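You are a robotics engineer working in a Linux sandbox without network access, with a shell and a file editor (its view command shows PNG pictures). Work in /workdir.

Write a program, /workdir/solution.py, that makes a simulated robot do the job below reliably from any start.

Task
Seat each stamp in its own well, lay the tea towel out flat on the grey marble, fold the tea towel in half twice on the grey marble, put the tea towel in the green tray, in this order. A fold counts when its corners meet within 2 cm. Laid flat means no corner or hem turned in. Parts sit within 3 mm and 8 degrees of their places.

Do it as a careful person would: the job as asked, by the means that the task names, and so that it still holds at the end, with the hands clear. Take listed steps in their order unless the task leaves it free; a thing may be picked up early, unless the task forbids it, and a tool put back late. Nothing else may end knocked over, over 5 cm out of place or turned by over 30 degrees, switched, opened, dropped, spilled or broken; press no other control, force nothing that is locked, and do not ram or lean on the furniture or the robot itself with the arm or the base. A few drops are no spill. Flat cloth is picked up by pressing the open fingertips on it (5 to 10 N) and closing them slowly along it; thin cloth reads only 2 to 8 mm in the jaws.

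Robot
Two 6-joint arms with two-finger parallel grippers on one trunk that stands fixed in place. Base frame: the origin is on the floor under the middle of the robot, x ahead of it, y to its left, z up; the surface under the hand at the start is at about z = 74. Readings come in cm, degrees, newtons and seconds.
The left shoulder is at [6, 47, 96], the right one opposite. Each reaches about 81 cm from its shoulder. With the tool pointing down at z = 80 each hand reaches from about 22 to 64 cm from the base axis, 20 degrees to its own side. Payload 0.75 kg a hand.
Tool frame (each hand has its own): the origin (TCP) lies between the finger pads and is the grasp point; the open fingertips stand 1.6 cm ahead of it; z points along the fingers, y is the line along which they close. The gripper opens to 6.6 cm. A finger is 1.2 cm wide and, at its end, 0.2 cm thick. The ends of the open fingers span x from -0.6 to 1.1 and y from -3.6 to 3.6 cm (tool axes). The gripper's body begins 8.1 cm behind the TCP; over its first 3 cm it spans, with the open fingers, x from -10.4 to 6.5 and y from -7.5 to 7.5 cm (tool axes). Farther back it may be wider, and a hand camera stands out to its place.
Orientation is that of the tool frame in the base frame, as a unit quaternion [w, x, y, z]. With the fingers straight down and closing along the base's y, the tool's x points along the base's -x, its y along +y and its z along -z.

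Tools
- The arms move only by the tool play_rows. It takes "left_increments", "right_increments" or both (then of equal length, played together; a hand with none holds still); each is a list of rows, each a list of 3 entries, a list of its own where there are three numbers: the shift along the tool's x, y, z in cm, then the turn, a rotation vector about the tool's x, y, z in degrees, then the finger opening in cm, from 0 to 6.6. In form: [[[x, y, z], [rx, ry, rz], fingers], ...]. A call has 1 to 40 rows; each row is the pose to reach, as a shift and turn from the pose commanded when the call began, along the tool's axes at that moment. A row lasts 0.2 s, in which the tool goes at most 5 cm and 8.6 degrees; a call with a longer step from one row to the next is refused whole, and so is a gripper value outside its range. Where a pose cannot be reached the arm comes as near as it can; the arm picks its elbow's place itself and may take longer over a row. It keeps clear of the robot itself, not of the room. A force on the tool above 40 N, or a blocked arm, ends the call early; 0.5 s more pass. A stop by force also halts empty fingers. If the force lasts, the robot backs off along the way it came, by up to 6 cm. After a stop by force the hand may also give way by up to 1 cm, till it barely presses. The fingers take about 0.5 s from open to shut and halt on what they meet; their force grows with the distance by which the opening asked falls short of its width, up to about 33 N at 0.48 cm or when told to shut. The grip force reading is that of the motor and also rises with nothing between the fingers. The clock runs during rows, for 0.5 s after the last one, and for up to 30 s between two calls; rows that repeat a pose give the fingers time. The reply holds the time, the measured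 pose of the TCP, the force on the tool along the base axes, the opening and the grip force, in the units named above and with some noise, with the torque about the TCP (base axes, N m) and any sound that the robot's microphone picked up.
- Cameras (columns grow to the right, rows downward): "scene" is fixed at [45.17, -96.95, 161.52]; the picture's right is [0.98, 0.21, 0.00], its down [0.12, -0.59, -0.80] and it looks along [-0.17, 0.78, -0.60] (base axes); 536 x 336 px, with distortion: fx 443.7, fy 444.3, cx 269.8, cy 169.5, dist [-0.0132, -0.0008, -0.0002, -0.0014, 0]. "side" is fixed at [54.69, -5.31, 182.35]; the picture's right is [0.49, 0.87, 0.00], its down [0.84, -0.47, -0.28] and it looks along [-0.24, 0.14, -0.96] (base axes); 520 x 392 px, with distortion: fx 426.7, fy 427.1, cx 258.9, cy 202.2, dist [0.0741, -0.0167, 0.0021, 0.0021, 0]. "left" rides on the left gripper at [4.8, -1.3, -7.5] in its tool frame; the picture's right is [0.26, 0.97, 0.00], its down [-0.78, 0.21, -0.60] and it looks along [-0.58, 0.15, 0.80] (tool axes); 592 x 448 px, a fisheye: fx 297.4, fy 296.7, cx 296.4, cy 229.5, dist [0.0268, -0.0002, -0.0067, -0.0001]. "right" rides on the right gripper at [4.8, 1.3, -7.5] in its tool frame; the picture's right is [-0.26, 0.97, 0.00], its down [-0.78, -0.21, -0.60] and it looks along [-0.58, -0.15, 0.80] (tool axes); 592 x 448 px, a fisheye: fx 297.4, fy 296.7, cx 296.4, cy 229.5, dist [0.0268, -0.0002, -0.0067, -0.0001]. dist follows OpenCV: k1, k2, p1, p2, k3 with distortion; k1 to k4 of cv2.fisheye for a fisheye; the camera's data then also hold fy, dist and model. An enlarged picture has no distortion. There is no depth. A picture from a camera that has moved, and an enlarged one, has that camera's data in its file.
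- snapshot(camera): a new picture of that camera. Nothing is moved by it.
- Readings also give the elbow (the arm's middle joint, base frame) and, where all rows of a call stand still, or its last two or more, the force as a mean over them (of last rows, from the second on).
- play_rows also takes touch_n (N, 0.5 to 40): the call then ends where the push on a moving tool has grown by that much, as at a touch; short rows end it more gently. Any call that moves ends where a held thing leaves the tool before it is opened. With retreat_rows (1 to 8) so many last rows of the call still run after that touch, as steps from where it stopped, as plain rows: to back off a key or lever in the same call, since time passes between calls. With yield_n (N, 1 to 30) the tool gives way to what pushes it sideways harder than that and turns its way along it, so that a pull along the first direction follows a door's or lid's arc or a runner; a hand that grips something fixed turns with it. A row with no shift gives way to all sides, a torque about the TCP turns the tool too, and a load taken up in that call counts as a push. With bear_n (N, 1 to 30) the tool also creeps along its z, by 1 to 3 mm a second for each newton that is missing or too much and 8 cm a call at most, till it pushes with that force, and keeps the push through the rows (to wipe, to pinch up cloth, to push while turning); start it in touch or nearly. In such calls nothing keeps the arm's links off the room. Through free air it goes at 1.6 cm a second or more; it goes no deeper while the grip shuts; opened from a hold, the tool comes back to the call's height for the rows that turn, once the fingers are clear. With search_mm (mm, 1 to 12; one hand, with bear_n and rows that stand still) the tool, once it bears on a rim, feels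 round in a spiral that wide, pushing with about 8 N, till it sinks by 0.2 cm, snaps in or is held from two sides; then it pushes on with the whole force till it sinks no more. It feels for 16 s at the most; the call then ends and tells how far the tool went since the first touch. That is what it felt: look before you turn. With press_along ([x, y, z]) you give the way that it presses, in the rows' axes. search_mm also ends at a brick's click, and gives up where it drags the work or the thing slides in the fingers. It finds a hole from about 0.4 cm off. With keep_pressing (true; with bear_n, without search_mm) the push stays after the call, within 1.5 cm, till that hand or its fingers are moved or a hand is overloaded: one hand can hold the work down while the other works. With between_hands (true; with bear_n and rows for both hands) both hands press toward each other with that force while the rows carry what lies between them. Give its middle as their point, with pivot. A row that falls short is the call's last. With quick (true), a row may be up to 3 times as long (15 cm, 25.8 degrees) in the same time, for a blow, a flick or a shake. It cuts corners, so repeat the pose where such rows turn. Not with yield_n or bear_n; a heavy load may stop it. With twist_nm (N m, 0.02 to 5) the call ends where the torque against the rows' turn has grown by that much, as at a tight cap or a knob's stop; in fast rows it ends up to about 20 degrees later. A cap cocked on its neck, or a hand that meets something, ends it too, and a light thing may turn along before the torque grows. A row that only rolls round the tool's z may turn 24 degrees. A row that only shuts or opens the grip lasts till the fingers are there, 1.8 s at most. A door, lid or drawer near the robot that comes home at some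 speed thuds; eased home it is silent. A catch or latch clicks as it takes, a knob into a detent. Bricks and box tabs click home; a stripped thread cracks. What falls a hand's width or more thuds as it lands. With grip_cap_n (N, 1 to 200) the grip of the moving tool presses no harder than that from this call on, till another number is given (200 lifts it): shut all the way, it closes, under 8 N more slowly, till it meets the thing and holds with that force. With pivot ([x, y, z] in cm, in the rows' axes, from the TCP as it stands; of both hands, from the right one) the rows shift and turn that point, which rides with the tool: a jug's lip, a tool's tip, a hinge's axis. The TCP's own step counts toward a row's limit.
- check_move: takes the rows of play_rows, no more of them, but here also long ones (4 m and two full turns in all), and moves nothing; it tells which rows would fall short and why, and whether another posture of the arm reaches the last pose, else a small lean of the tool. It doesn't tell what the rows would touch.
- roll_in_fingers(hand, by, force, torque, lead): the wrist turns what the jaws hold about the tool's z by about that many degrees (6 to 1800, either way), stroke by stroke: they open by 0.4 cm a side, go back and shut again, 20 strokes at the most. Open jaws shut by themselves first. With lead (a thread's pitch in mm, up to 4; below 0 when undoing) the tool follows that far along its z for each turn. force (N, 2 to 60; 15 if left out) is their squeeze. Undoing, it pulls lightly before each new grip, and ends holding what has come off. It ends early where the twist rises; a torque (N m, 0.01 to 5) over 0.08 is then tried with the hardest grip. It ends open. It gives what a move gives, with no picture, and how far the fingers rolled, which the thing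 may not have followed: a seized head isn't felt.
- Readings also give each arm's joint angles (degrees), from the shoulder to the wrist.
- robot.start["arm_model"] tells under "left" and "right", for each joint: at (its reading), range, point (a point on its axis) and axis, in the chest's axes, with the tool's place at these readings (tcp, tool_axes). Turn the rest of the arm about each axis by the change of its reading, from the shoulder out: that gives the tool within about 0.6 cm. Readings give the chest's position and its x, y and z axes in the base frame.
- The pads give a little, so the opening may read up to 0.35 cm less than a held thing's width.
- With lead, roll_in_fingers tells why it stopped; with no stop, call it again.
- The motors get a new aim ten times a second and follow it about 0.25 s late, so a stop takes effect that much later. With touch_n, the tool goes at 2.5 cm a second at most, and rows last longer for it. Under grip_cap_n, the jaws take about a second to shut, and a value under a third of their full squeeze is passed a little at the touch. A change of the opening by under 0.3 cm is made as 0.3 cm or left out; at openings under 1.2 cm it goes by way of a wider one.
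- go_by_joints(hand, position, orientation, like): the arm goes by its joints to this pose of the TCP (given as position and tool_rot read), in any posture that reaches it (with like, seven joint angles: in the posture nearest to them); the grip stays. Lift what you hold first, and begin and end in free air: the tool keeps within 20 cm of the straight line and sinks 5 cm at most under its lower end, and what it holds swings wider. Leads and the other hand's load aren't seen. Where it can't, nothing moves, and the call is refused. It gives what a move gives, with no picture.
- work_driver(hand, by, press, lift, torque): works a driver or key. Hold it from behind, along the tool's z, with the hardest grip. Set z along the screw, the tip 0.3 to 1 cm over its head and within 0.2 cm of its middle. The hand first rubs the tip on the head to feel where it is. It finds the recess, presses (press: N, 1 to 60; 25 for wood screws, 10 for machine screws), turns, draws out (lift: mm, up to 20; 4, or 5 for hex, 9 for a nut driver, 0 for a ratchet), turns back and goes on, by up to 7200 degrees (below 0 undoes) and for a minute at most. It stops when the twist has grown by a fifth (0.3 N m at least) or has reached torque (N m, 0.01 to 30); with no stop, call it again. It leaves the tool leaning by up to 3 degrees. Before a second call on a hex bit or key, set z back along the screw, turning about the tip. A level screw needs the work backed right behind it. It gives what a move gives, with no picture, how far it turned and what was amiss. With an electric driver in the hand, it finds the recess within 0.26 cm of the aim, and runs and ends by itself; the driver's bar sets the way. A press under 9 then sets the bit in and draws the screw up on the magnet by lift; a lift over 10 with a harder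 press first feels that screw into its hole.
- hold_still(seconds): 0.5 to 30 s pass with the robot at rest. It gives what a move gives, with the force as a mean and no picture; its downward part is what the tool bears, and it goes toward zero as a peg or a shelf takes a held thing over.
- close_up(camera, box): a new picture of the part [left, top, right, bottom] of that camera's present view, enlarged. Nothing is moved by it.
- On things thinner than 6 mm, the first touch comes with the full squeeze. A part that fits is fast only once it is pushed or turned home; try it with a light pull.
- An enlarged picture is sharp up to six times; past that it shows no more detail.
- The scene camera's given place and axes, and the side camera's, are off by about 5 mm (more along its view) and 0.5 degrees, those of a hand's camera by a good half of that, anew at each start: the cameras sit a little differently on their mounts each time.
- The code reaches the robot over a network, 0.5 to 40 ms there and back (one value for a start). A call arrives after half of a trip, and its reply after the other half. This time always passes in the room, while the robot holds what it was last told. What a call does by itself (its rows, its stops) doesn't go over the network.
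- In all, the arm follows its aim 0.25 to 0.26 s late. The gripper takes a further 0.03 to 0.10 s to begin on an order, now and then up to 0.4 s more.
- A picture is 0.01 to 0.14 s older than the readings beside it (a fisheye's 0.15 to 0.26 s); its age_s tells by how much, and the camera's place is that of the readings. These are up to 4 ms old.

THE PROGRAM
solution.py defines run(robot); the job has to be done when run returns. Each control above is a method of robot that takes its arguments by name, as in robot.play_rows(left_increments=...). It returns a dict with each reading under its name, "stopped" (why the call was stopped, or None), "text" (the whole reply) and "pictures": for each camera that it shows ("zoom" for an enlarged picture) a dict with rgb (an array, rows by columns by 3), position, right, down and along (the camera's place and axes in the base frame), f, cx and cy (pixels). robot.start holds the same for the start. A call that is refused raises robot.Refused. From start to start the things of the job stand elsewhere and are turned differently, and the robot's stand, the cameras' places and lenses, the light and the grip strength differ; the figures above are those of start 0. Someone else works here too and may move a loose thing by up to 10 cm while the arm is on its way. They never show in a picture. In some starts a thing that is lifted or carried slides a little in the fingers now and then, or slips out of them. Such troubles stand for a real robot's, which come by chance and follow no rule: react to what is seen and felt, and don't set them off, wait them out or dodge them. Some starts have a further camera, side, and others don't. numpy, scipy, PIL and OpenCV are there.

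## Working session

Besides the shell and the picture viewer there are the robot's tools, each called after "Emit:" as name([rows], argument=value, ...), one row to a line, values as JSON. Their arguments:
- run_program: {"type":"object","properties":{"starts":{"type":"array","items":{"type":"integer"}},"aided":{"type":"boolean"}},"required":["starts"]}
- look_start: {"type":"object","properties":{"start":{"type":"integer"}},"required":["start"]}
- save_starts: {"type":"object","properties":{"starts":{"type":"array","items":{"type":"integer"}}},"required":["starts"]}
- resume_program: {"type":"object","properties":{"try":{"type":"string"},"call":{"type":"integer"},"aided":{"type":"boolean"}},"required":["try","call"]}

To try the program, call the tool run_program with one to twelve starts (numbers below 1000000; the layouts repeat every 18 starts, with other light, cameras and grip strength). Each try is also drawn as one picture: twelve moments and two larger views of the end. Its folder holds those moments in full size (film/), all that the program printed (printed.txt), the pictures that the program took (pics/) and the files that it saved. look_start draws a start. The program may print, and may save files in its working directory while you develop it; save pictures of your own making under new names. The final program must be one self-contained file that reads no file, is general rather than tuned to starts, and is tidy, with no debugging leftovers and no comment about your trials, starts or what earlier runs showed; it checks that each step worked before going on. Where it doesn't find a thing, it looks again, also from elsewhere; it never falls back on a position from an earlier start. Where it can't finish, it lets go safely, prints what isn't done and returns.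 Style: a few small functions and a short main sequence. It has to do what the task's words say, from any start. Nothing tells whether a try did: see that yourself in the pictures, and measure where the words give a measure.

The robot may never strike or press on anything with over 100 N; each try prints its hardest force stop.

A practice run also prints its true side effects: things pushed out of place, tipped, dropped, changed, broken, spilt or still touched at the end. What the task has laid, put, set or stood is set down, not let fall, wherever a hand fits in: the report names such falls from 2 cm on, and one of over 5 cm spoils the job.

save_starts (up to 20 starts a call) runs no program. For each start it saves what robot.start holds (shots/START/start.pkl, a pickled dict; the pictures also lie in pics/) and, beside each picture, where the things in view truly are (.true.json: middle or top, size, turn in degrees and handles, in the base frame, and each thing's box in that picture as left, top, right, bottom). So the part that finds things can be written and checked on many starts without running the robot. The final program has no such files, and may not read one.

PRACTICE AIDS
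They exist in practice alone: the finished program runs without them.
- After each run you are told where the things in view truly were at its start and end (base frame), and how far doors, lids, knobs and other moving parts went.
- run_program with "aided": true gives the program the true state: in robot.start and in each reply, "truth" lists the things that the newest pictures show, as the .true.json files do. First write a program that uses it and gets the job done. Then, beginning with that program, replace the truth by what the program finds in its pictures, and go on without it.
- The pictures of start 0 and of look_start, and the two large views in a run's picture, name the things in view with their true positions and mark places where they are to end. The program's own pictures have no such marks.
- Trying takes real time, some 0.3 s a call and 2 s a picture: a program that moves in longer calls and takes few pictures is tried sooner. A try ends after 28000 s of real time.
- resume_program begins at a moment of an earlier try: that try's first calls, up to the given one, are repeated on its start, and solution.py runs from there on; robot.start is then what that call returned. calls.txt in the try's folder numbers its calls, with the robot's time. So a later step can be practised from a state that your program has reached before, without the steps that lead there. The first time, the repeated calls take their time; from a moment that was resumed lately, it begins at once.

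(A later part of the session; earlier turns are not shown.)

```bash
cd /workdir; cat dev/src/a_core.py
```

```text
"""Seat the biscuit stamps, then spread, fold and put away the tea towel.

Lengths are in cm, angles in degrees, and places in the robot's base frame.
"""
import itertools
from collections import namedtuple

import cv2
import numpy as np
from scipy import ndimage
from scipy.optimize import least_squares, minimize
from scipy.spatial.transform import Rotation as Rot

TABLE = 74.0
HANDS = ("left", "right")
OTHER = {"left": "right", "right": "left"}
SIGN = {"left": -1, "right": 1}
SHOULDER = {"left": np.array([6.0, 47, 96]), "right": np.array([6.0, -47, 96])}
UPPER_ARM, FOREARM, HAND, CRANK = 30.58, 30.0, 19.97, 11.25
LIMITS = np.array([[-175, 175], [-104, 70], [CRANK + 26, 178], [-175, 175], [-105, 126], [-175, 175]])
FINGERTIP = 1.65
OPEN = 6.6


class Trouble(Exception):
    """A step did not work out."""


# ---------------------------------------------------------------- geometry

def vec(*values):
    return np.array(values, float)


def unit(v):
    return np.asarray(v, float) / max(np.linalg.norm(v), 1e-9)


def norm(v):
    return np.linalg.norm(v, axis=-1)


def wrap(angle, period=360):
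    return (angle + period / 2) % period - period / 2


def bearing(v):
    return np.degrees(np.arctan2(v[1], v[0]))


def way(angle):
    return vec(np.cos(np.radians(angle)), np.sin(np.radians(angle)))


def at(point, z):
    return vec(point[0], point[1], z)


def rz(angle):
    return Rot.from_rotvec([0, 0, np.radians(angle)])


def ry(angle):
    return Rot.from_rotvec([0, np.radians(angle), 0])


def tool(yaw, lean=0, toward=None):
    """Fingers down with the camera looking along yaw, then tipped by lean to point toward a bearing."""
    toward = yaw if toward is None else toward
    return rz(toward) * ry(-lean) * rz(yaw - toward) * ry(180)


def heading(hand, point):
    return bearing(np.asarray(point)[:2] - SHOULDER[hand][:2])


def forward(hand, q):
    """Pose of the tool for six joint angles."""
    s = SIGN[hand]
    base = rz(s * q[0])
    fore = base * ry(q[1] + q[2])
    turn = fore * rz(s * q[3]) * ry(q[4]) * rz(s * q[5])
    elbow = SHOULDER[hand] + (base * ry(q[1] + CRANK)).apply([0, 0, UPPER_ARM])
    return elbow + fore.apply([0, 0, FOREARM]) + turn.apply([0, 0, HAND]), turn


def inverse(hand, point, turn, near=None):
    """Joint angles for a pose of the tool, with the wrist as near to a given posture as it can be."""
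    s = SIGN[hand]
    wrist = point - turn.apply([0, 0, HAND]) - SHOULDER[hand]
    span, swing = norm(wrist), bearing(wrist)
    tip = np.degrees(np.arctan2(norm(wrist[:2]), wrist[2]))
    inner, outer = (np.degrees(np.arccos(np.clip((a * a + span * span - b * b) / (2 * a * span), -1, 1)))
                    for a, b in ((UPPER_ARM, FOREARM), (FOREARM, UPPER_ARM)))
    rest = (rz(swing) * ry(tip + outer)).inv() * turn
    along = rest.apply([0, 0, 1])
    roll, bend = bearing(along), np.degrees(np.arccos(np.clip(along[2], -1, 1)))
    postures = []
    for r, b in ((roll, bend), (wrap(roll + 180), -bend)):
        spin = bearing(((rz(r) * ry(b)).inv() * rest).apply([1, 0, 0]))
        postures.append(vec(s * swing, tip - inner - CRANK, inner + outer + CRANK, s * r, b, s * spin))
    return min(postures, key=lambda q: abs(q[3]) if near is None else np.abs(q - near)[3:].sum())


def room(hand, point, turn):
    """How many degrees the tightest joint has left at this pose."""
    q = inverse(hand, point, turn)
    return min((q - LIMITS[:, 0]).min(), (LIMITS[:, 1] - q).min())


def upright(hand, point, yaw=None, least=0):
    """The most upright turn of the tool with which the hand reaches the point."""
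    toward = heading(hand, point)
    turns = [tool(toward if yaw is None else yaw, lean, toward) for lean in np.arange(least, 120, 2)]
    return next((turn for turn in turns if room(hand, point, turn) >= 5), turns[0])


def droop(q, sense):
    """How far short of their commands friction and weight leave joints that last moved in this sense."""
    levers = np.sin(np.radians([q[1] + CRANK, q[1] + q[2], q[1] + q[2] + q[4]]))
    rising = vec(-0.16, 0.7 * levers[0] - 0.2, -0.15, -0.06, -0.15, -0.22)
    falling = vec(0.16, 0.25 + levers @ [1.65, 1.2, 0.3], 0.75, 0.06, 0.3, 0.22)
    return (rising + falling + sense * (rising - falling)) / 2


# ---------------------------------------------------------------- the robot

class Arms:
    """The robot, driven by the true poses of its tools rather than by the motors' readings."""

    def __init__(self, robot):
        self.robot, self.read = robot, dict(robot.start)
        self.error = {h: np.zeros(12) for h in HANDS}
        self.grip = {h: OPEN for h in HANDS}
        self.sense = {h: np.zeros(6) for h in HANDS}
        self.sent, self.aim, self.moving = {}, {}, False
        for hand in HANDS:
            self.forget_aim(hand)

    def motor_pose(self, hand):
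        w, x, y, z = self.read[hand + "_tool_rot"]
        return vec(*self.read[hand + "_position"]), Rot.from_quat([x, y, z, w])

    def motor_joints(self, hand):
        return inverse(hand, *self.motor_pose(hand), np.delete(self.read[hand + "_joint angles"], 2))

    def joints(self, hand):
        return self.motor_joints(hand) + self.error[hand][:6]

    def pose(self, hand):
        return forward(hand, self.joints(hand))

    def goal(self, hand):
        return forward(hand, self.aim[hand])

    def gap(self, hand):
        return self.read[hand + "_finger_gap"]

    def forget_aim(self, hand):
        """The robot has dropped its command for the place where the hand now is."""
        self.sent[hand], self.aim[hand] = self.motor_joints(hand), self.joints(hand)

    def recover_aim(self, hand):
        """Tell the robot's present command from where the hand hangs after a move through free air."""
        self.aim[hand] = self.joints(hand)
        self.sent[hand] = self.motor_joints(hand) - droop(self.aim[hand], self.sense[hand])

    def call(self, control, **arguments):
        reply = getattr(self.robot, control)(**arguments)
        self.read.update(reply)
        self.moving = control != "hold_still"
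        return reply

    def wait(self, seconds=0.5):
        self.call("hold_still", seconds=seconds)

    def command(self, hand, q, before):
        """Motor angles that bring the joints from before to q."""
        change = q - before
        self.sense[hand] = np.where(np.abs(change) > 0.02, np.sign(change), self.sense[hand])
        return q - self.error[hand][:6] - droop(q, self.sense[hand])

    def send(self, rows, **options):
        """Play rows of motor angles and opening. False if the robot stopped early."""
        table = {h: np.vstack([np.r_[self.sent[h], self.grip[h]], rows[h]]) for h in rows}
        parts = 1
        for hand, t in table.items():
            poses = [forward(hand, q) for q in t]
            steps = [max(norm(b[0] - a[0]) / 4.4, np.degrees((a[1].inv() * b[1]).magnitude()) / 7.6) for a, b in zip(poses, poses[1:])]
            parts = np.maximum(parts, np.maximum(steps, np.abs(np.diff(t, axis=0)).max(1) / 15))
        ticks = np.r_[0, np.cumsum(np.ceil(parts))]
        for first in np.arange(0, ticks[-1], 40):
            now = np.arange(first + 1, min(first + 40, ticks[-1]) + 1)
            increments = {}
            for hand, t in table.items():
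                origin, axes = forward(hand, self.sent[hand])
                increments[hand + "_increments"] = played = []
                for row in np.transpose([np.interp(now, ticks, column) for column in t.T]):
                    point, turn = forward(hand, row)
                    played.append([axes.inv().apply(point - origin).tolist(),
                                   np.degrees((axes.inv() * turn).as_rotvec()).tolist(), float(np.clip(row[6], 0, OPEN))])
                self.sent[hand], self.grip[hand] = row[:6], row[6]
            reply = self.call("play_rows", **increments, **options)
            cut = bool(reply["stopped"]) or "out of reach" in reply["text"]
            if cut or "bear_n" in options:
                for hand in rows:
                    self.forget_aim(hand)
            if cut:
                return False
        return True

    def follow(self, paths, step=2.5, **options):
        """Take the hands together along straight lines through (point, turn, opening); None keeps a value."""
        last = {h: (*self.goal(h), self.grip[h]) for h in paths}
        rows = {h: [] for h in paths}
        for stage in zip(*paths.values()):
            ends = {h: [old if new is None else new for new, old in zip(stop, last[h])] for h, stop in zip(paths, stage)}
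            swings = {h: (last[h][1].inv() * ends[h][1]).as_rotvec() for h in paths}
            count = int(np.ceil(max(max(norm(ends[h][0] - last[h][0]) / step, np.degrees(norm(swings[h])) / 7, 0.5)
                                    for h in paths)))
            for hand, share in itertools.product(paths, np.arange(1, count + 1) / count):
                (p0, turn, g0), (p1, _, g1) = last[hand], ends[hand]
                q = inverse(hand, p0 + share * (p1 - p0), turn * Rot.from_rotvec(share * swings[hand]), self.aim[hand])
                rows[hand].append(np.r_[self.command(hand, q, self.aim[hand]), g0 + share * (g1 - g0)])
                self.aim[hand] = q
            last = ends
        return self.send(rows, **options)

    def move(self, hand, point=None, turn=None, grip=None, **options):
        return self.follow({hand: [(point, turn, grip)]}, **options)

    def shift(self, hand, by, **options):
        return self.move(hand, self.goal(hand)[0] + by, **options)

    def fingers(self, hand, *openings, **options):
        return self.send({hand: [np.r_[self.sent[hand], g] for g in openings]}, **options)

    def jump(self, hand, point, turn):
        """Go through free air by the joints, which also changes the arm's posture where needed."""
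        q = inverse(hand, point, turn)
        motors = self.command(hand, q, self.joints(hand))
        position, axes = forward(hand, motors)
        try:
            reply = self.call("go_by_joints", hand=hand, position=position.tolist(),
                              orientation=np.roll(axes.as_quat(), 1).tolist(), like=np.insert(motors, 2, 0).tolist())
        except self.robot.Refused:
            return self.move(hand, point, turn)
        self.sent[hand], self.aim[hand] = motors, q
        if reply["stopped"]:
            self.forget_aim(hand)
        return not reply["stopped"]

    def sink(self, hand, point, give=0.55):
        """Go down to a point in stages. False if the hand is held up on the way."""
        start = self.goal(hand)[0]
        stages = max(1, int(np.ceil(norm(point - start) / 1.8)))
        for share in np.arange(1, stages + 1) / stages:
            if not self.move(hand, start + share * (point - start), step=0.7) or self.pose(hand)[0][2] > self.goal(hand)[0][2] + give:
                return False
        return True

    def lower_onto(self, hand, point, turn, within=0.05, tries=3):
        """Come down to a point from just above it, anew and corrected until the hand is really there."""
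        aim, back = point, at(0.6 * way(heading(hand, point) + 135), 1.6)
        for _ in range(tries):
            if not self.follow({hand: [(aim + back, turn, None), (aim + back / 3, None, None), (aim, None, None)]}, step=0.9):
                return False
            miss = point - self.pose(hand)[0]
            if norm(miss * [1, 1, 0.2]) < within:
                break
            aim = aim + 0.8 * miss
        return True

    def park(self, hand):
        point = vec(26, -58 * SIGN[hand], 104)
        self.jump(hand, point, upright(hand, point))

    def look(self, hand, around=None):
        """A picture from a hand's camera, with its true place; enlarged to the given points, if any."""
        if self.moving:
            self.wait()
        if around is None:
            picture = self.robot.snapshot(camera=hand)["pictures"][hand]
        else:
            spots = project(self.camera(hand), around)
            size = vec(*self.robot.start["pictures"][hand]["rgb"].shape[1::-1])
            box = np.r_[np.clip(spots.min(0), 0, size - 40), np.clip(spots.max(0), 40, size)]
            picture = self.robot.close_up(camera=hand, box=box.tolist())["pictures"]["zoom"]
        return corrected(dict(picture, rgb=brightened(picture["rgb"])), hand, self.motor_joints(hand), self.error[hand])

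    def camera(self, hand):
        """Where the hand's camera now is, without taking a picture."""
        first = Arms(self.robot).motor_pose(hand)
        picture = carried(self.robot.start["pictures"][hand], first, self.motor_pose(hand))
        return corrected(picture, hand, self.motor_joints(hand), self.error[hand])


# ---------------------------------------------------------------- cameras

def brightened(rgb):
    """The picture as it is, or smoothed and scaled up if the camera gave it far too little light."""
    level = np.percentile(rgb, 75)
    return rgb if level > 70 else np.uint8(np.minimum(cv2.GaussianBlur(np.float32(rgb), (0, 0), 1) * 160 / max(level, 1), 255))


def carried(camera, old, new):
    """The camera after the frame that it rides on has gone from one pose to another."""
    turn = new[1] * old[1].inv()
    axes = {name: turn.apply(vec(*camera[name])) for name in ("right", "down", "along")}
    return dict(camera, position=new[0] + turn.apply(camera["position"] - old[0]), **axes)


def corrected(camera, hand, q, error):
    """A hand camera's true place, given the errors of the six joints and of its mount."""
    point, turn = forward(hand, q + error[:6])
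    true = point + turn.apply(error[6:9]), turn * Rot.from_rotvec(np.radians(error[9:]))
    return carried(camera, forward(hand, q), true)


def project(camera, points):
    """Pixels at which points show."""
    offset = np.asarray(points, float) - camera["position"]
    x, y, z = (offset @ camera[name] for name in ("right", "down", "along"))
    k = camera.get("dist")
    if camera.get("model") == "fisheye":
        r = np.hypot(x, y) + 1e-9
        t = np.minimum(np.arctan2(r, z), 1.4)
        bent = t * np.polyval([*k[::-1], 1], t * t) / r
        u, v = x * bent, y * bent
    else:
        u, v = x / np.maximum(z, 1e-3), y / np.maximum(z, 1e-3)
        if k is not None:
            r2 = np.minimum(u * u + v * v, 1)
            g = np.polyval([k[4], k[1], k[0], 1], r2)
            u, v = u * g + 2 * k[2] * u * v + k[3] * (r2 + 2 * u * u), v * g + k[2] * (r2 + 2 * v * v) + 2 * k[3] * u * v
    return np.stack([camera["f"] * u + camera["cx"], camera.get("fy", camera["f"]) * v + camera["cy"]], -1)


def grid(low, high, z, scale):
    """Points of a level plane: rows run along x and columns along y, scale to the cm."""
    x, y = np.meshgrid(np.arange(low[0], high[0], 1 / scale), np.arange(low[1], high[1], 1 / scale), indexing="ij")
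    return np.dstack([x, y, np.full_like(x, z)])


def redraw(camera, points):
    """The colours that the picture shows at a grid of points; black outside of it."""
    spots = project(camera, points).astype(np.float32)
    return cv2.remap(np.asarray(camera["rgb"]), spots[..., 0], spots[..., 1], cv2.INTER_LINEAR)


def blueness(rgb):
    return np.log((rgb[..., 2] + 8.0) / (rgb[..., 0] + 8.0))


# ---------------------------------------------------------------- calibration

CALIBRATION_VIEWS = [(32, 4, 93, 0, 0), (42, 10, 94, 85, 0), (50, 5, 96, 0, 30),
                     (44, 9, 90, -85, 10), (36, 12, 101, 40, 0), (46, 0, 92, -40, 20)]


def table_marks(picture):
    """Distinct spots in the grain of the worktop: their places and their looks."""
    centre = picture["position"]
    points = grid(centre - 30, centre + 30, TABLE, 8)
    rgb = redraw(picture, points)
    grey = np.log(rgb.mean(2, dtype=np.float32) + 10)
    grain = np.uint8(np.clip(128 + 700 * (cv2.GaussianBlur(grey, (0, 0), 1) - cv2.GaussianBlur(grey, (0, 0), 10)), 0, 255))
    plain = (rgb.min(2) > 40) & (np.abs(blueness(rgb)) < 0.7) & (norm((points - centre)[..., :2]) < 1.7 * (centre[2] - TABLE))
    sift = cv2.SIFT_create(1500, contrastThreshold=0.015)
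    found = sift.detect(grain, cv2.erode(np.uint8(plain), np.ones((13, 13))))
    marks, looks = sift.compute(grain, [cv2.KeyPoint(*spot, size, 0, 0, octave)
                                        for spot, size, octave in {(m.pt, m.size, m.octave) for m in found}])
    return points[0, 0] + np.reshape([[m.pt[1] / 8, m.pt[0] / 8, 0] for m in marks], (-1, 3)), looks


def same_marks(first, second):
    """Places of the marks that two pictures share."""
    (here, a), (there, b) = first, second
    if min(len(here), len(there)) < 5:
        return here[:0], there[:0]
    unlike = (a * a).sum(1)[:, None] + (b * b).sum(1) - 2 * a @ b.T
    unlike[norm(here[:, None] - there) > 7] = 1e9
    best, two = unlike.argmin(1), np.partition(unlike, 1, axis=1)
    sure = (two[:, 0] < 0.55 * two[:, 1]) & (two[:, 1] < 1e9) & (unlike.argmin(0)[best] == np.arange(len(best)))
    return here[sure], there[best[sure]]


def fit_errors(views):
    """Joint and mount errors of both arms that make all views agree, and how many marks then do."""
    pairs = [(i, j, *same_marks(views[i][3], views[j][3])) for i, j in itertools.combinations(range(len(views)), 2)]
    spread = np.tile([1.5, 1, 1, 4, 2, 4] + [0.3] * 6, 2)

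    def misses(errors):
        seen = [(picture, corrected(picture, hand, q, errors.reshape(2, 12)[HANDS.index(hand)])) for hand, q, picture, _ in views]
        turns = [np.linalg.solve(*([c["right"], c["down"], c["along"]] for c in pair)) for pair in seen]

        def on_table(i, marks):
            rays, eye = (marks - seen[i][0]["position"]) @ turns[i], seen[i][1]["position"]
            return eye[:2] + rays[:, :2] * (TABLE - eye[2]) / rays[:, 2:]
        return np.vstack([on_table(i, a) - on_table(j, b) for i, j, a, b in pairs])

    errors = np.zeros(24)
    for tolerance in (3, 1.5, 0.7, 0.3, 0.15, 0.1, 0.1):
        trust = 1 / np.sqrt(1 + (norm(misses(errors)) / tolerance) ** 2)[:, None]
        errors = least_squares(lambda e: np.r_[(trust * misses(e)).ravel(), 0.3 * e / spread], errors, max_nfev=3).x
    return errors.reshape(2, 12), int((norm(misses(errors)) < 0.25).sum())


def calibrate(arms):
    """Learn how the tools truly stand, from views of the worktop in varied postures."""
    views = []
    arms.park("right")
    for extra in (0, 8):
        for hand in HANDS:
            for x, y, z, spin, lean in CALIBRATION_VIEWS:
                point = vec(x, -SIGN[hand] * (y + extra) + 8, z + extra / 2)
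                arms.jump(hand, point, upright(hand, point, heading(hand, point) + spin, lean))
                picture = arms.look(hand)
                views.append((hand, arms.motor_joints(hand), picture, table_marks(picture)))
            arms.park(hand)
        errors, agreeing = fit_errors(views)
        if agreeing > 300:
            arms.error = dict(zip(HANDS, errors))
            for hand in HANDS:
                arms.aim[hand] = arms.joints(hand)
            return [corrected(picture, hand, q, arms.error[hand]) for hand, q, picture, _ in views]
    raise Trouble("the hand cameras could not be calibrated")
```

```bash
cd /workdir; for s in 11 16 17; do ls runs/072_start$s/dbg/*.jpg | wc -l; done; python3 dev/mont.py 6 1.2 $(ls runs/072_start11/dbg/*.jpg | head -14) $(ls runs/072_start16/dbg/*.jpg | head -14); cat dev/mont.py
```

```text
13
13
13
import sys, numpy as np
from PIL import Image, ImageDraw
def mont(files,out='/tmp/a.png',cols=3,scale=1.0):
    ims=[Image.open(f).convert('RGB') if isinstance(f,str) else Image.fromarray(f) for f in files]
    ims=[i.resize((int(i.width*scale),int(i.height*scale)),Image.LANCZOS) for i in ims]
    w=max(i.width for i in ims);h=max(i.height for i in ims)
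    rows=(len(ims)+cols-1)//cols
    M=Image.new('RGB',(w*min(cols,len(ims)),h*rows))
    for k,i in enumerate(ims):
        if isinstance(files[k],str): ImageDraw.Draw(i).text((2,2),files[k].split('/')[-1][:-4],fill=(255,0,255))
        M.paste(i,((k%cols)*w,(k//cols)*h))
    M.save(out)
if __name__=='__main__':
    mont(sys.argv[3:],cols=int(sys.argv[1]),scale=float(sys.argv[2]))
```

View /tmp/a.png

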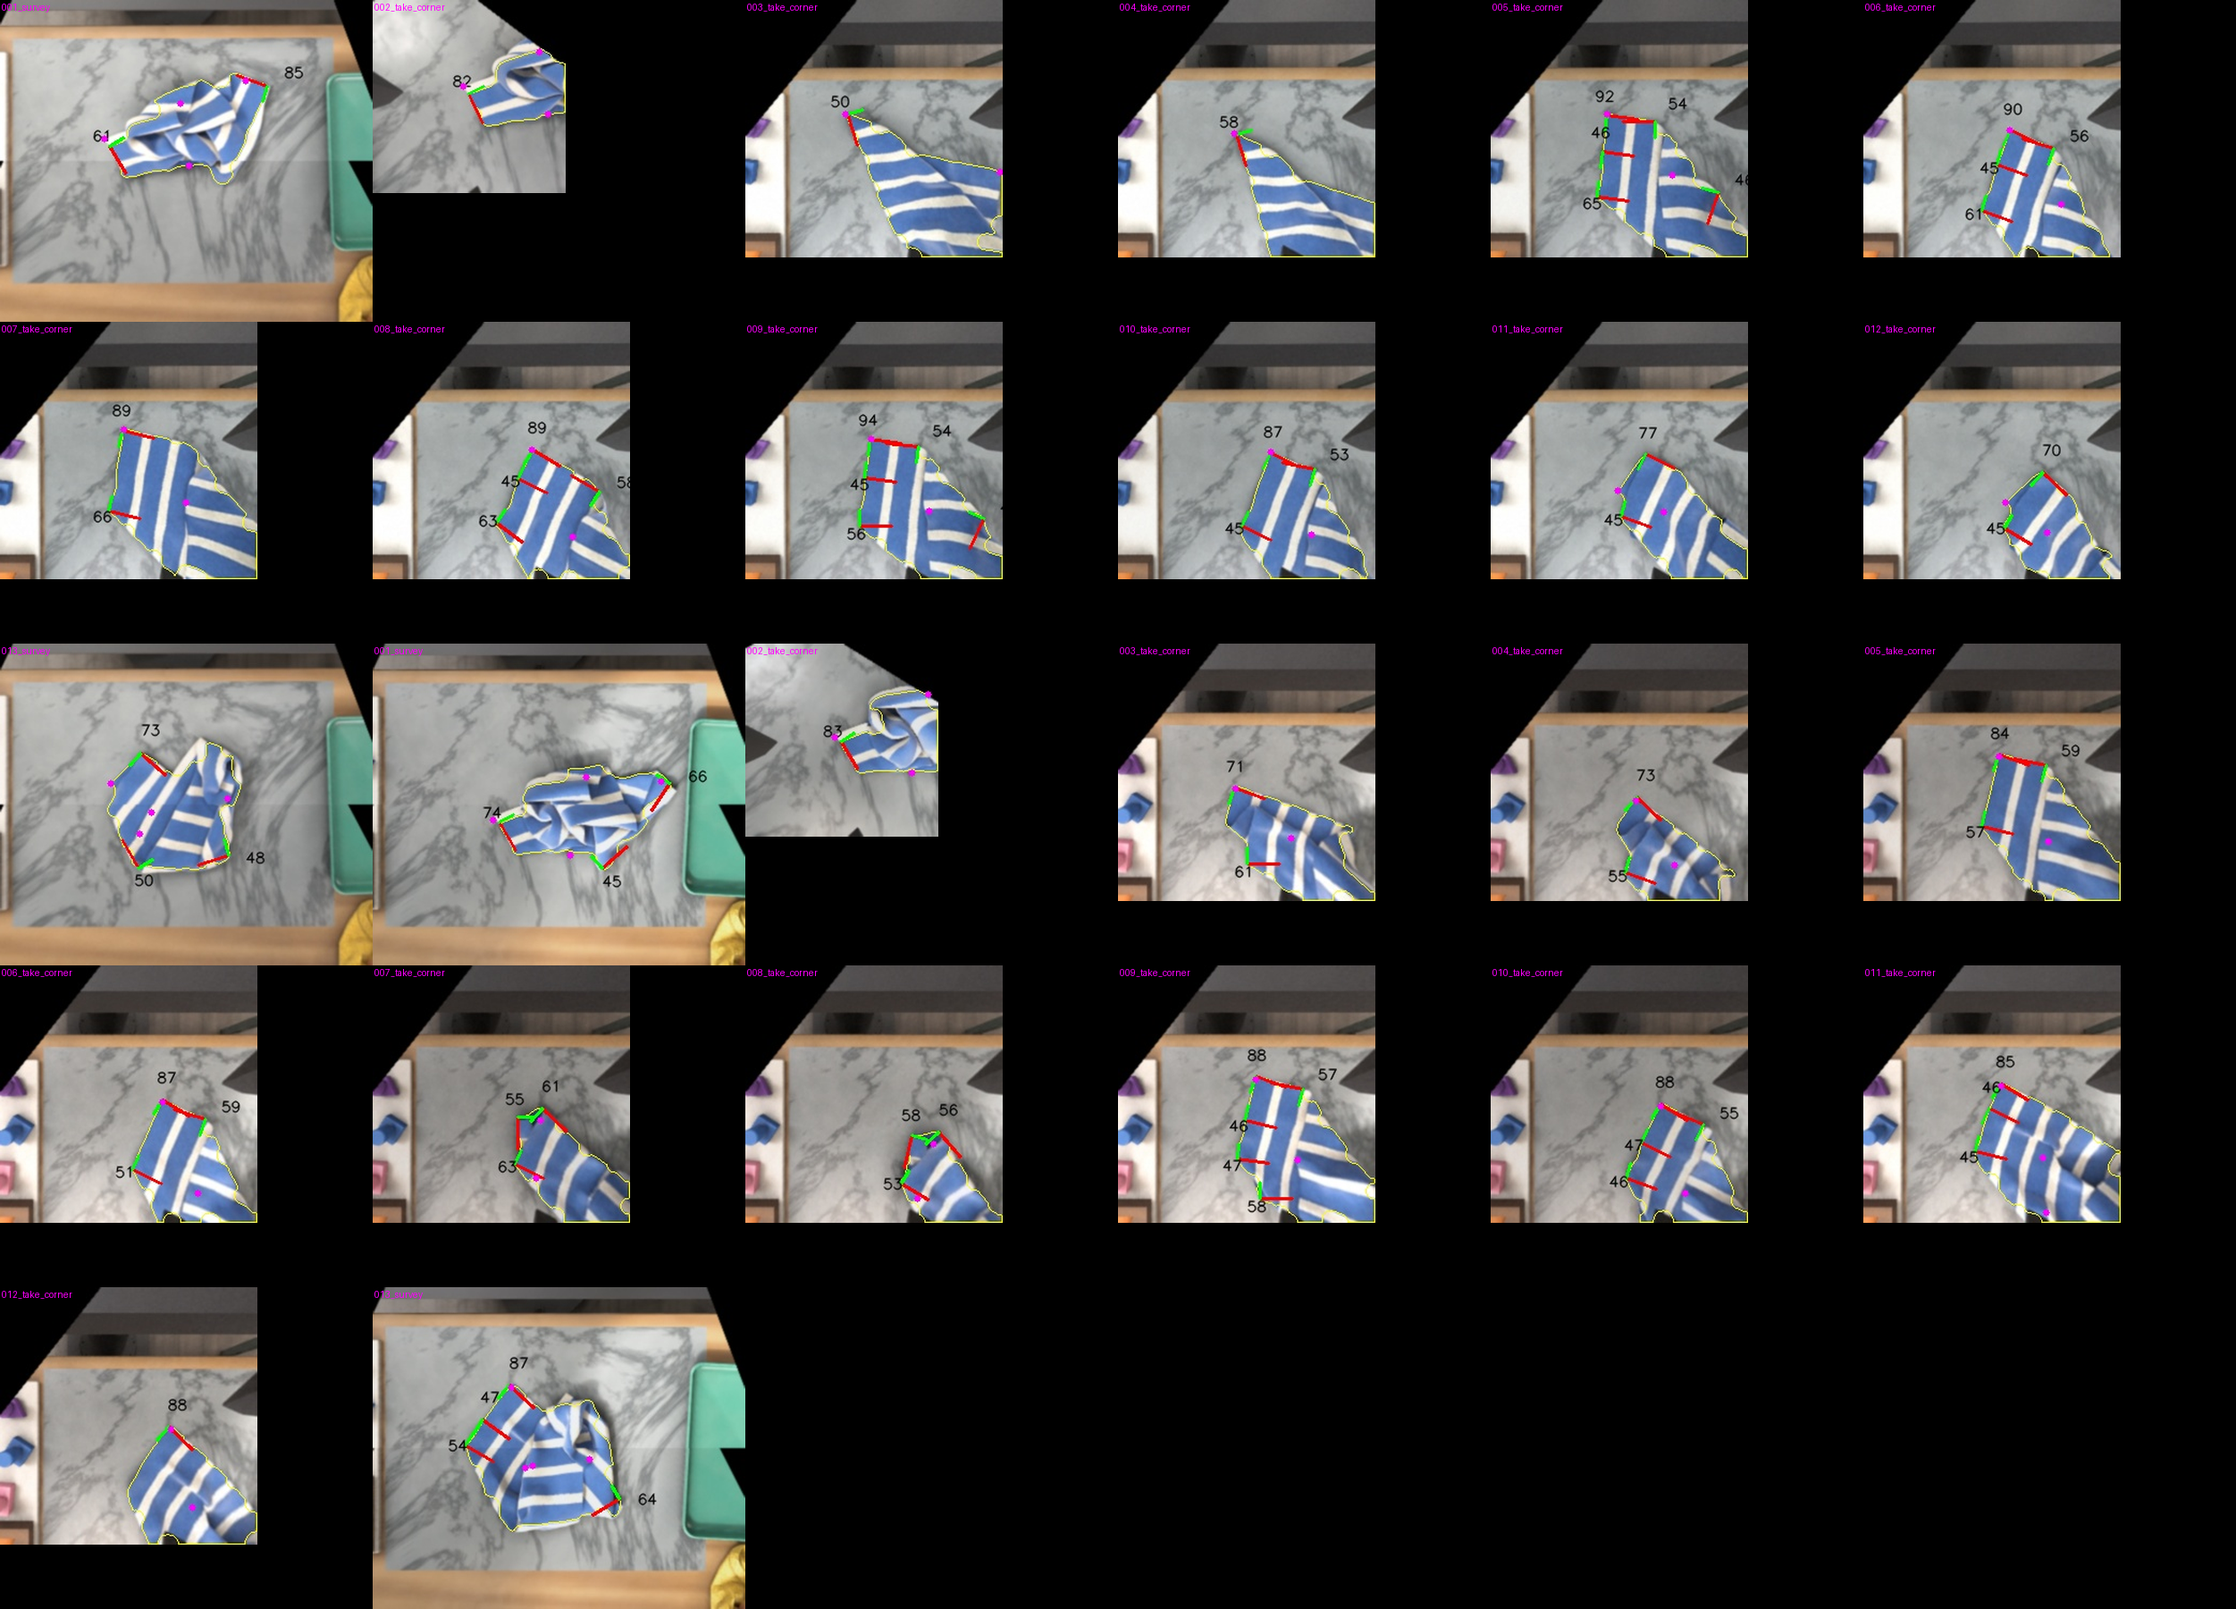

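```bash
cd /workdir; F=""; for s in 8 9 10 15 1 6; do L=$(ls runs/072_start$s/dbg/*.jpg); n=$(ls runs/072_start$s/dbg/*survey.jpg | sed -n 2p); i=$(echo "$L" | grep -n "$n" | cut -d: -f1); F="$F $(echo "$L" | sed -n "$((i-1))p;${i}p") $(ls runs/072_start$s/dbg/*survey.jpg | sed -n 3p)"; done; python3 dev/mont.py 6 0.95 $F
```

```text
(no output)
```

View /tmp/a.png

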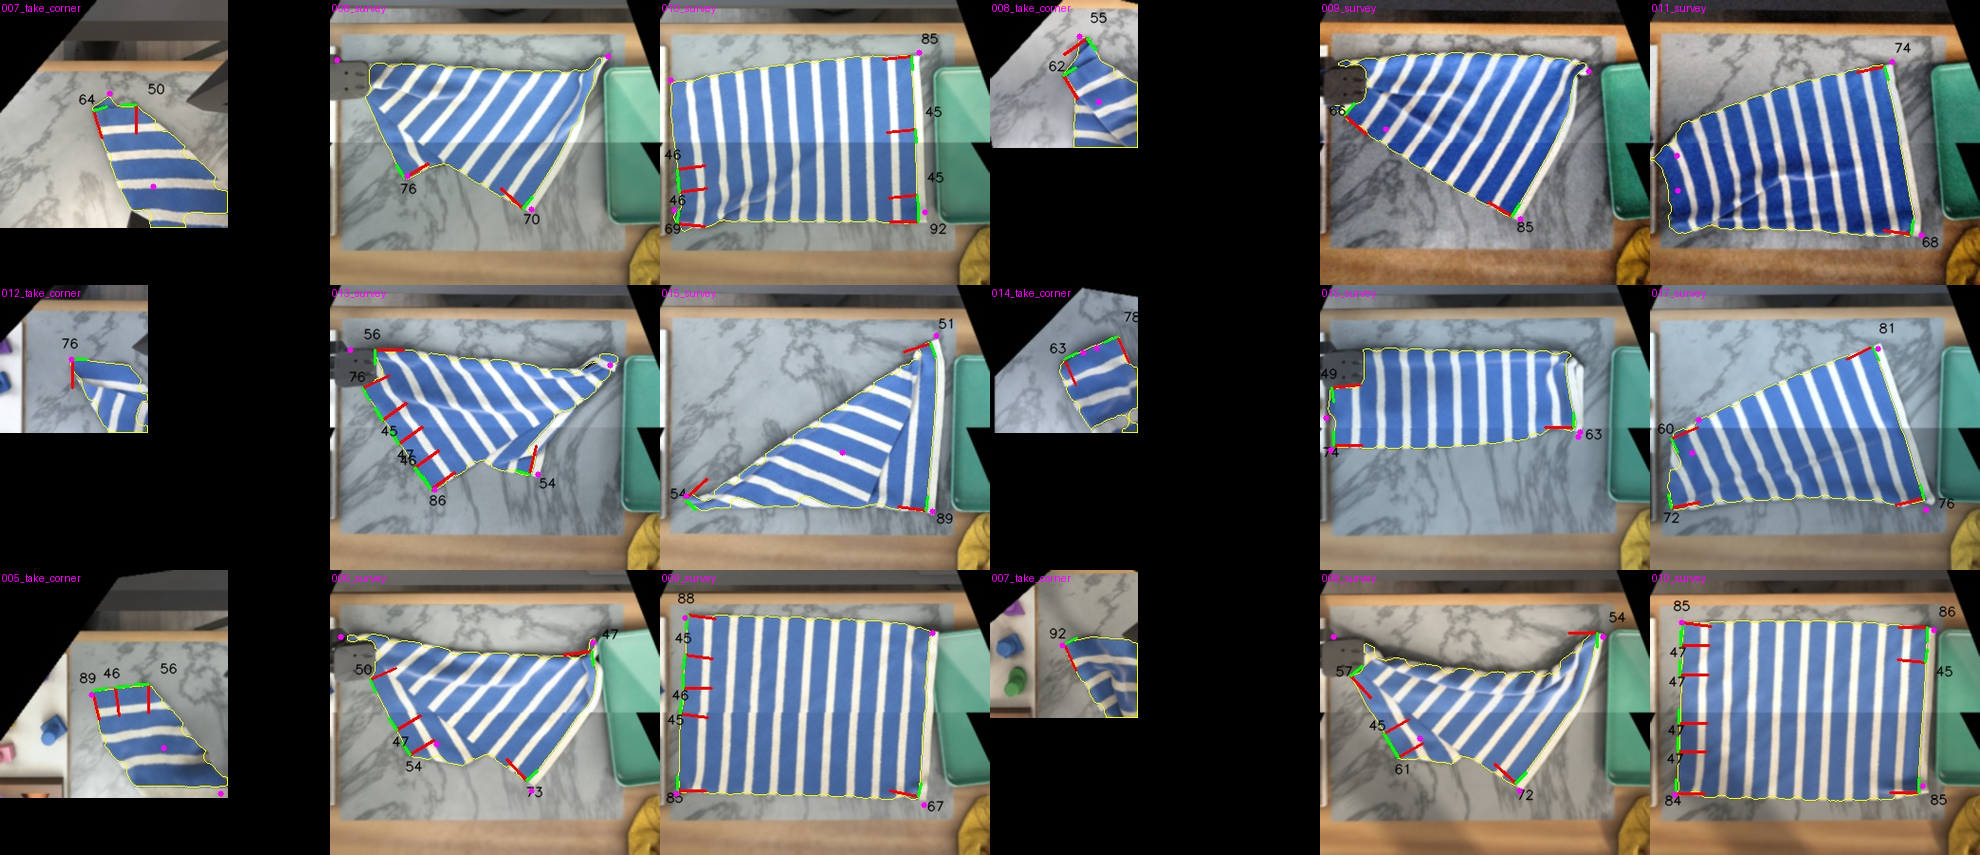

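```bash
cd /workdir; ls runs | grep -E '^0(41|43|44|51|52|63)'; for d in runs/041*; do echo == $d; cut -c1-260 $d/log.txt | head -14; done; ls runs/041*/ | head -20
```

```text
041_start13
043_start13
044_start13
051_start13
051_start2
051_start8
052_start0
052_start1
052_start13
052_start3
052_start4
052_start5
052_start8
052_start9
063_start5
== runs/041_start13
resumed /workdir/runs/032_start13/cp_flat.pkl
[206.8s/57s] d 0.7 o 1.2 left at [25.41 28.66 78.58] off [0. 0. 0.] F[-1.0, 0.4, -8.9] gap 0.0 q[ 43  11 139   0  30 -47]
   towel  [[25.3, 35.9, 74.1], [25.1, -8.3, 74.3], [52.7, -8.5, 74.3], [51.2, 35.2, 74.5]] 0.91 top 75.6
   note: 213.6 play_rows ["left hand out of reach, approached as far as the arm can: row 1 (row 1: the arm would meet the robot's body; short by 0.0 cm and 0.0 degrees)"]
   note: 214.9 play_rows ["left hand out of reach, approached as far as the arm can: row 3 (row 3: the arm would meet the robot's body; short by 0.0 cm and 0.0 degrees)"]
   note: 215.6 play_rows ["left hand out of reach, approached as far as the arm can: row 1 (row 1: the arm would meet the robot's body; short by 0.0 cm and 0.0 degrees)"]
   note: 216.3 play_rows ["left hand out of reach, approached as far as the arm can: row 1 (row 1: the arm would meet the robot's body; short by 0.0 cm and 0.0 degrees)"]
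[217.2s/71s] d 1.2 o 1.2 left at [25.11 21.66 78.91] off [0. 0. 0.] F[0.8, 1.1, -9.1] gap 0.0 q[ 53  16 128   0  36 -37]
   towel  [[25.3, 35.9, 74.1], [25.1, -8.3, 74.3], [52.7, -8.5, 74.3], [51.2, 35.2, 74.5]] 0.91 top 75.6
[232.2s/107s] d 1.7 o 1.2 left at [25.39 14.59 78.69] off [0. 0. 0.] F[-1.3, 0.4, -7.7] gap 0.18 q[ 59  24 114   0  41 -31]
   towel  [[23.2, 34.6, 74.2], [23.3, -7.3, 74.3], [51.1, -8.2, 74.5], [49.3, 35.1, 74.5]] 0.89 top 75.6
   note: 239.0 play_rows ["left hand out of reach, approached as far as the arm can: row 1 (row 1: the arm would meet the robot's body; short by 0.0 cm and 0.0 degrees)"]
   note: 240.5 play_rows ["left hand out of reach, approached as far as the arm can: row 3 (row 3: the arm would meet the robot's body; short by 0.0 cm and 0.0 degrees)"]
   note: 241.2 play_rows ["left hand out of reach, approached as far as the arm can: row 1 (row 1: the arm would meet the robot's body; short by 0.0 cm and 0.0 degrees)"]
calls.txt
dbg
film
film.png
log.txt
pics
printed.txt
solution.py
```

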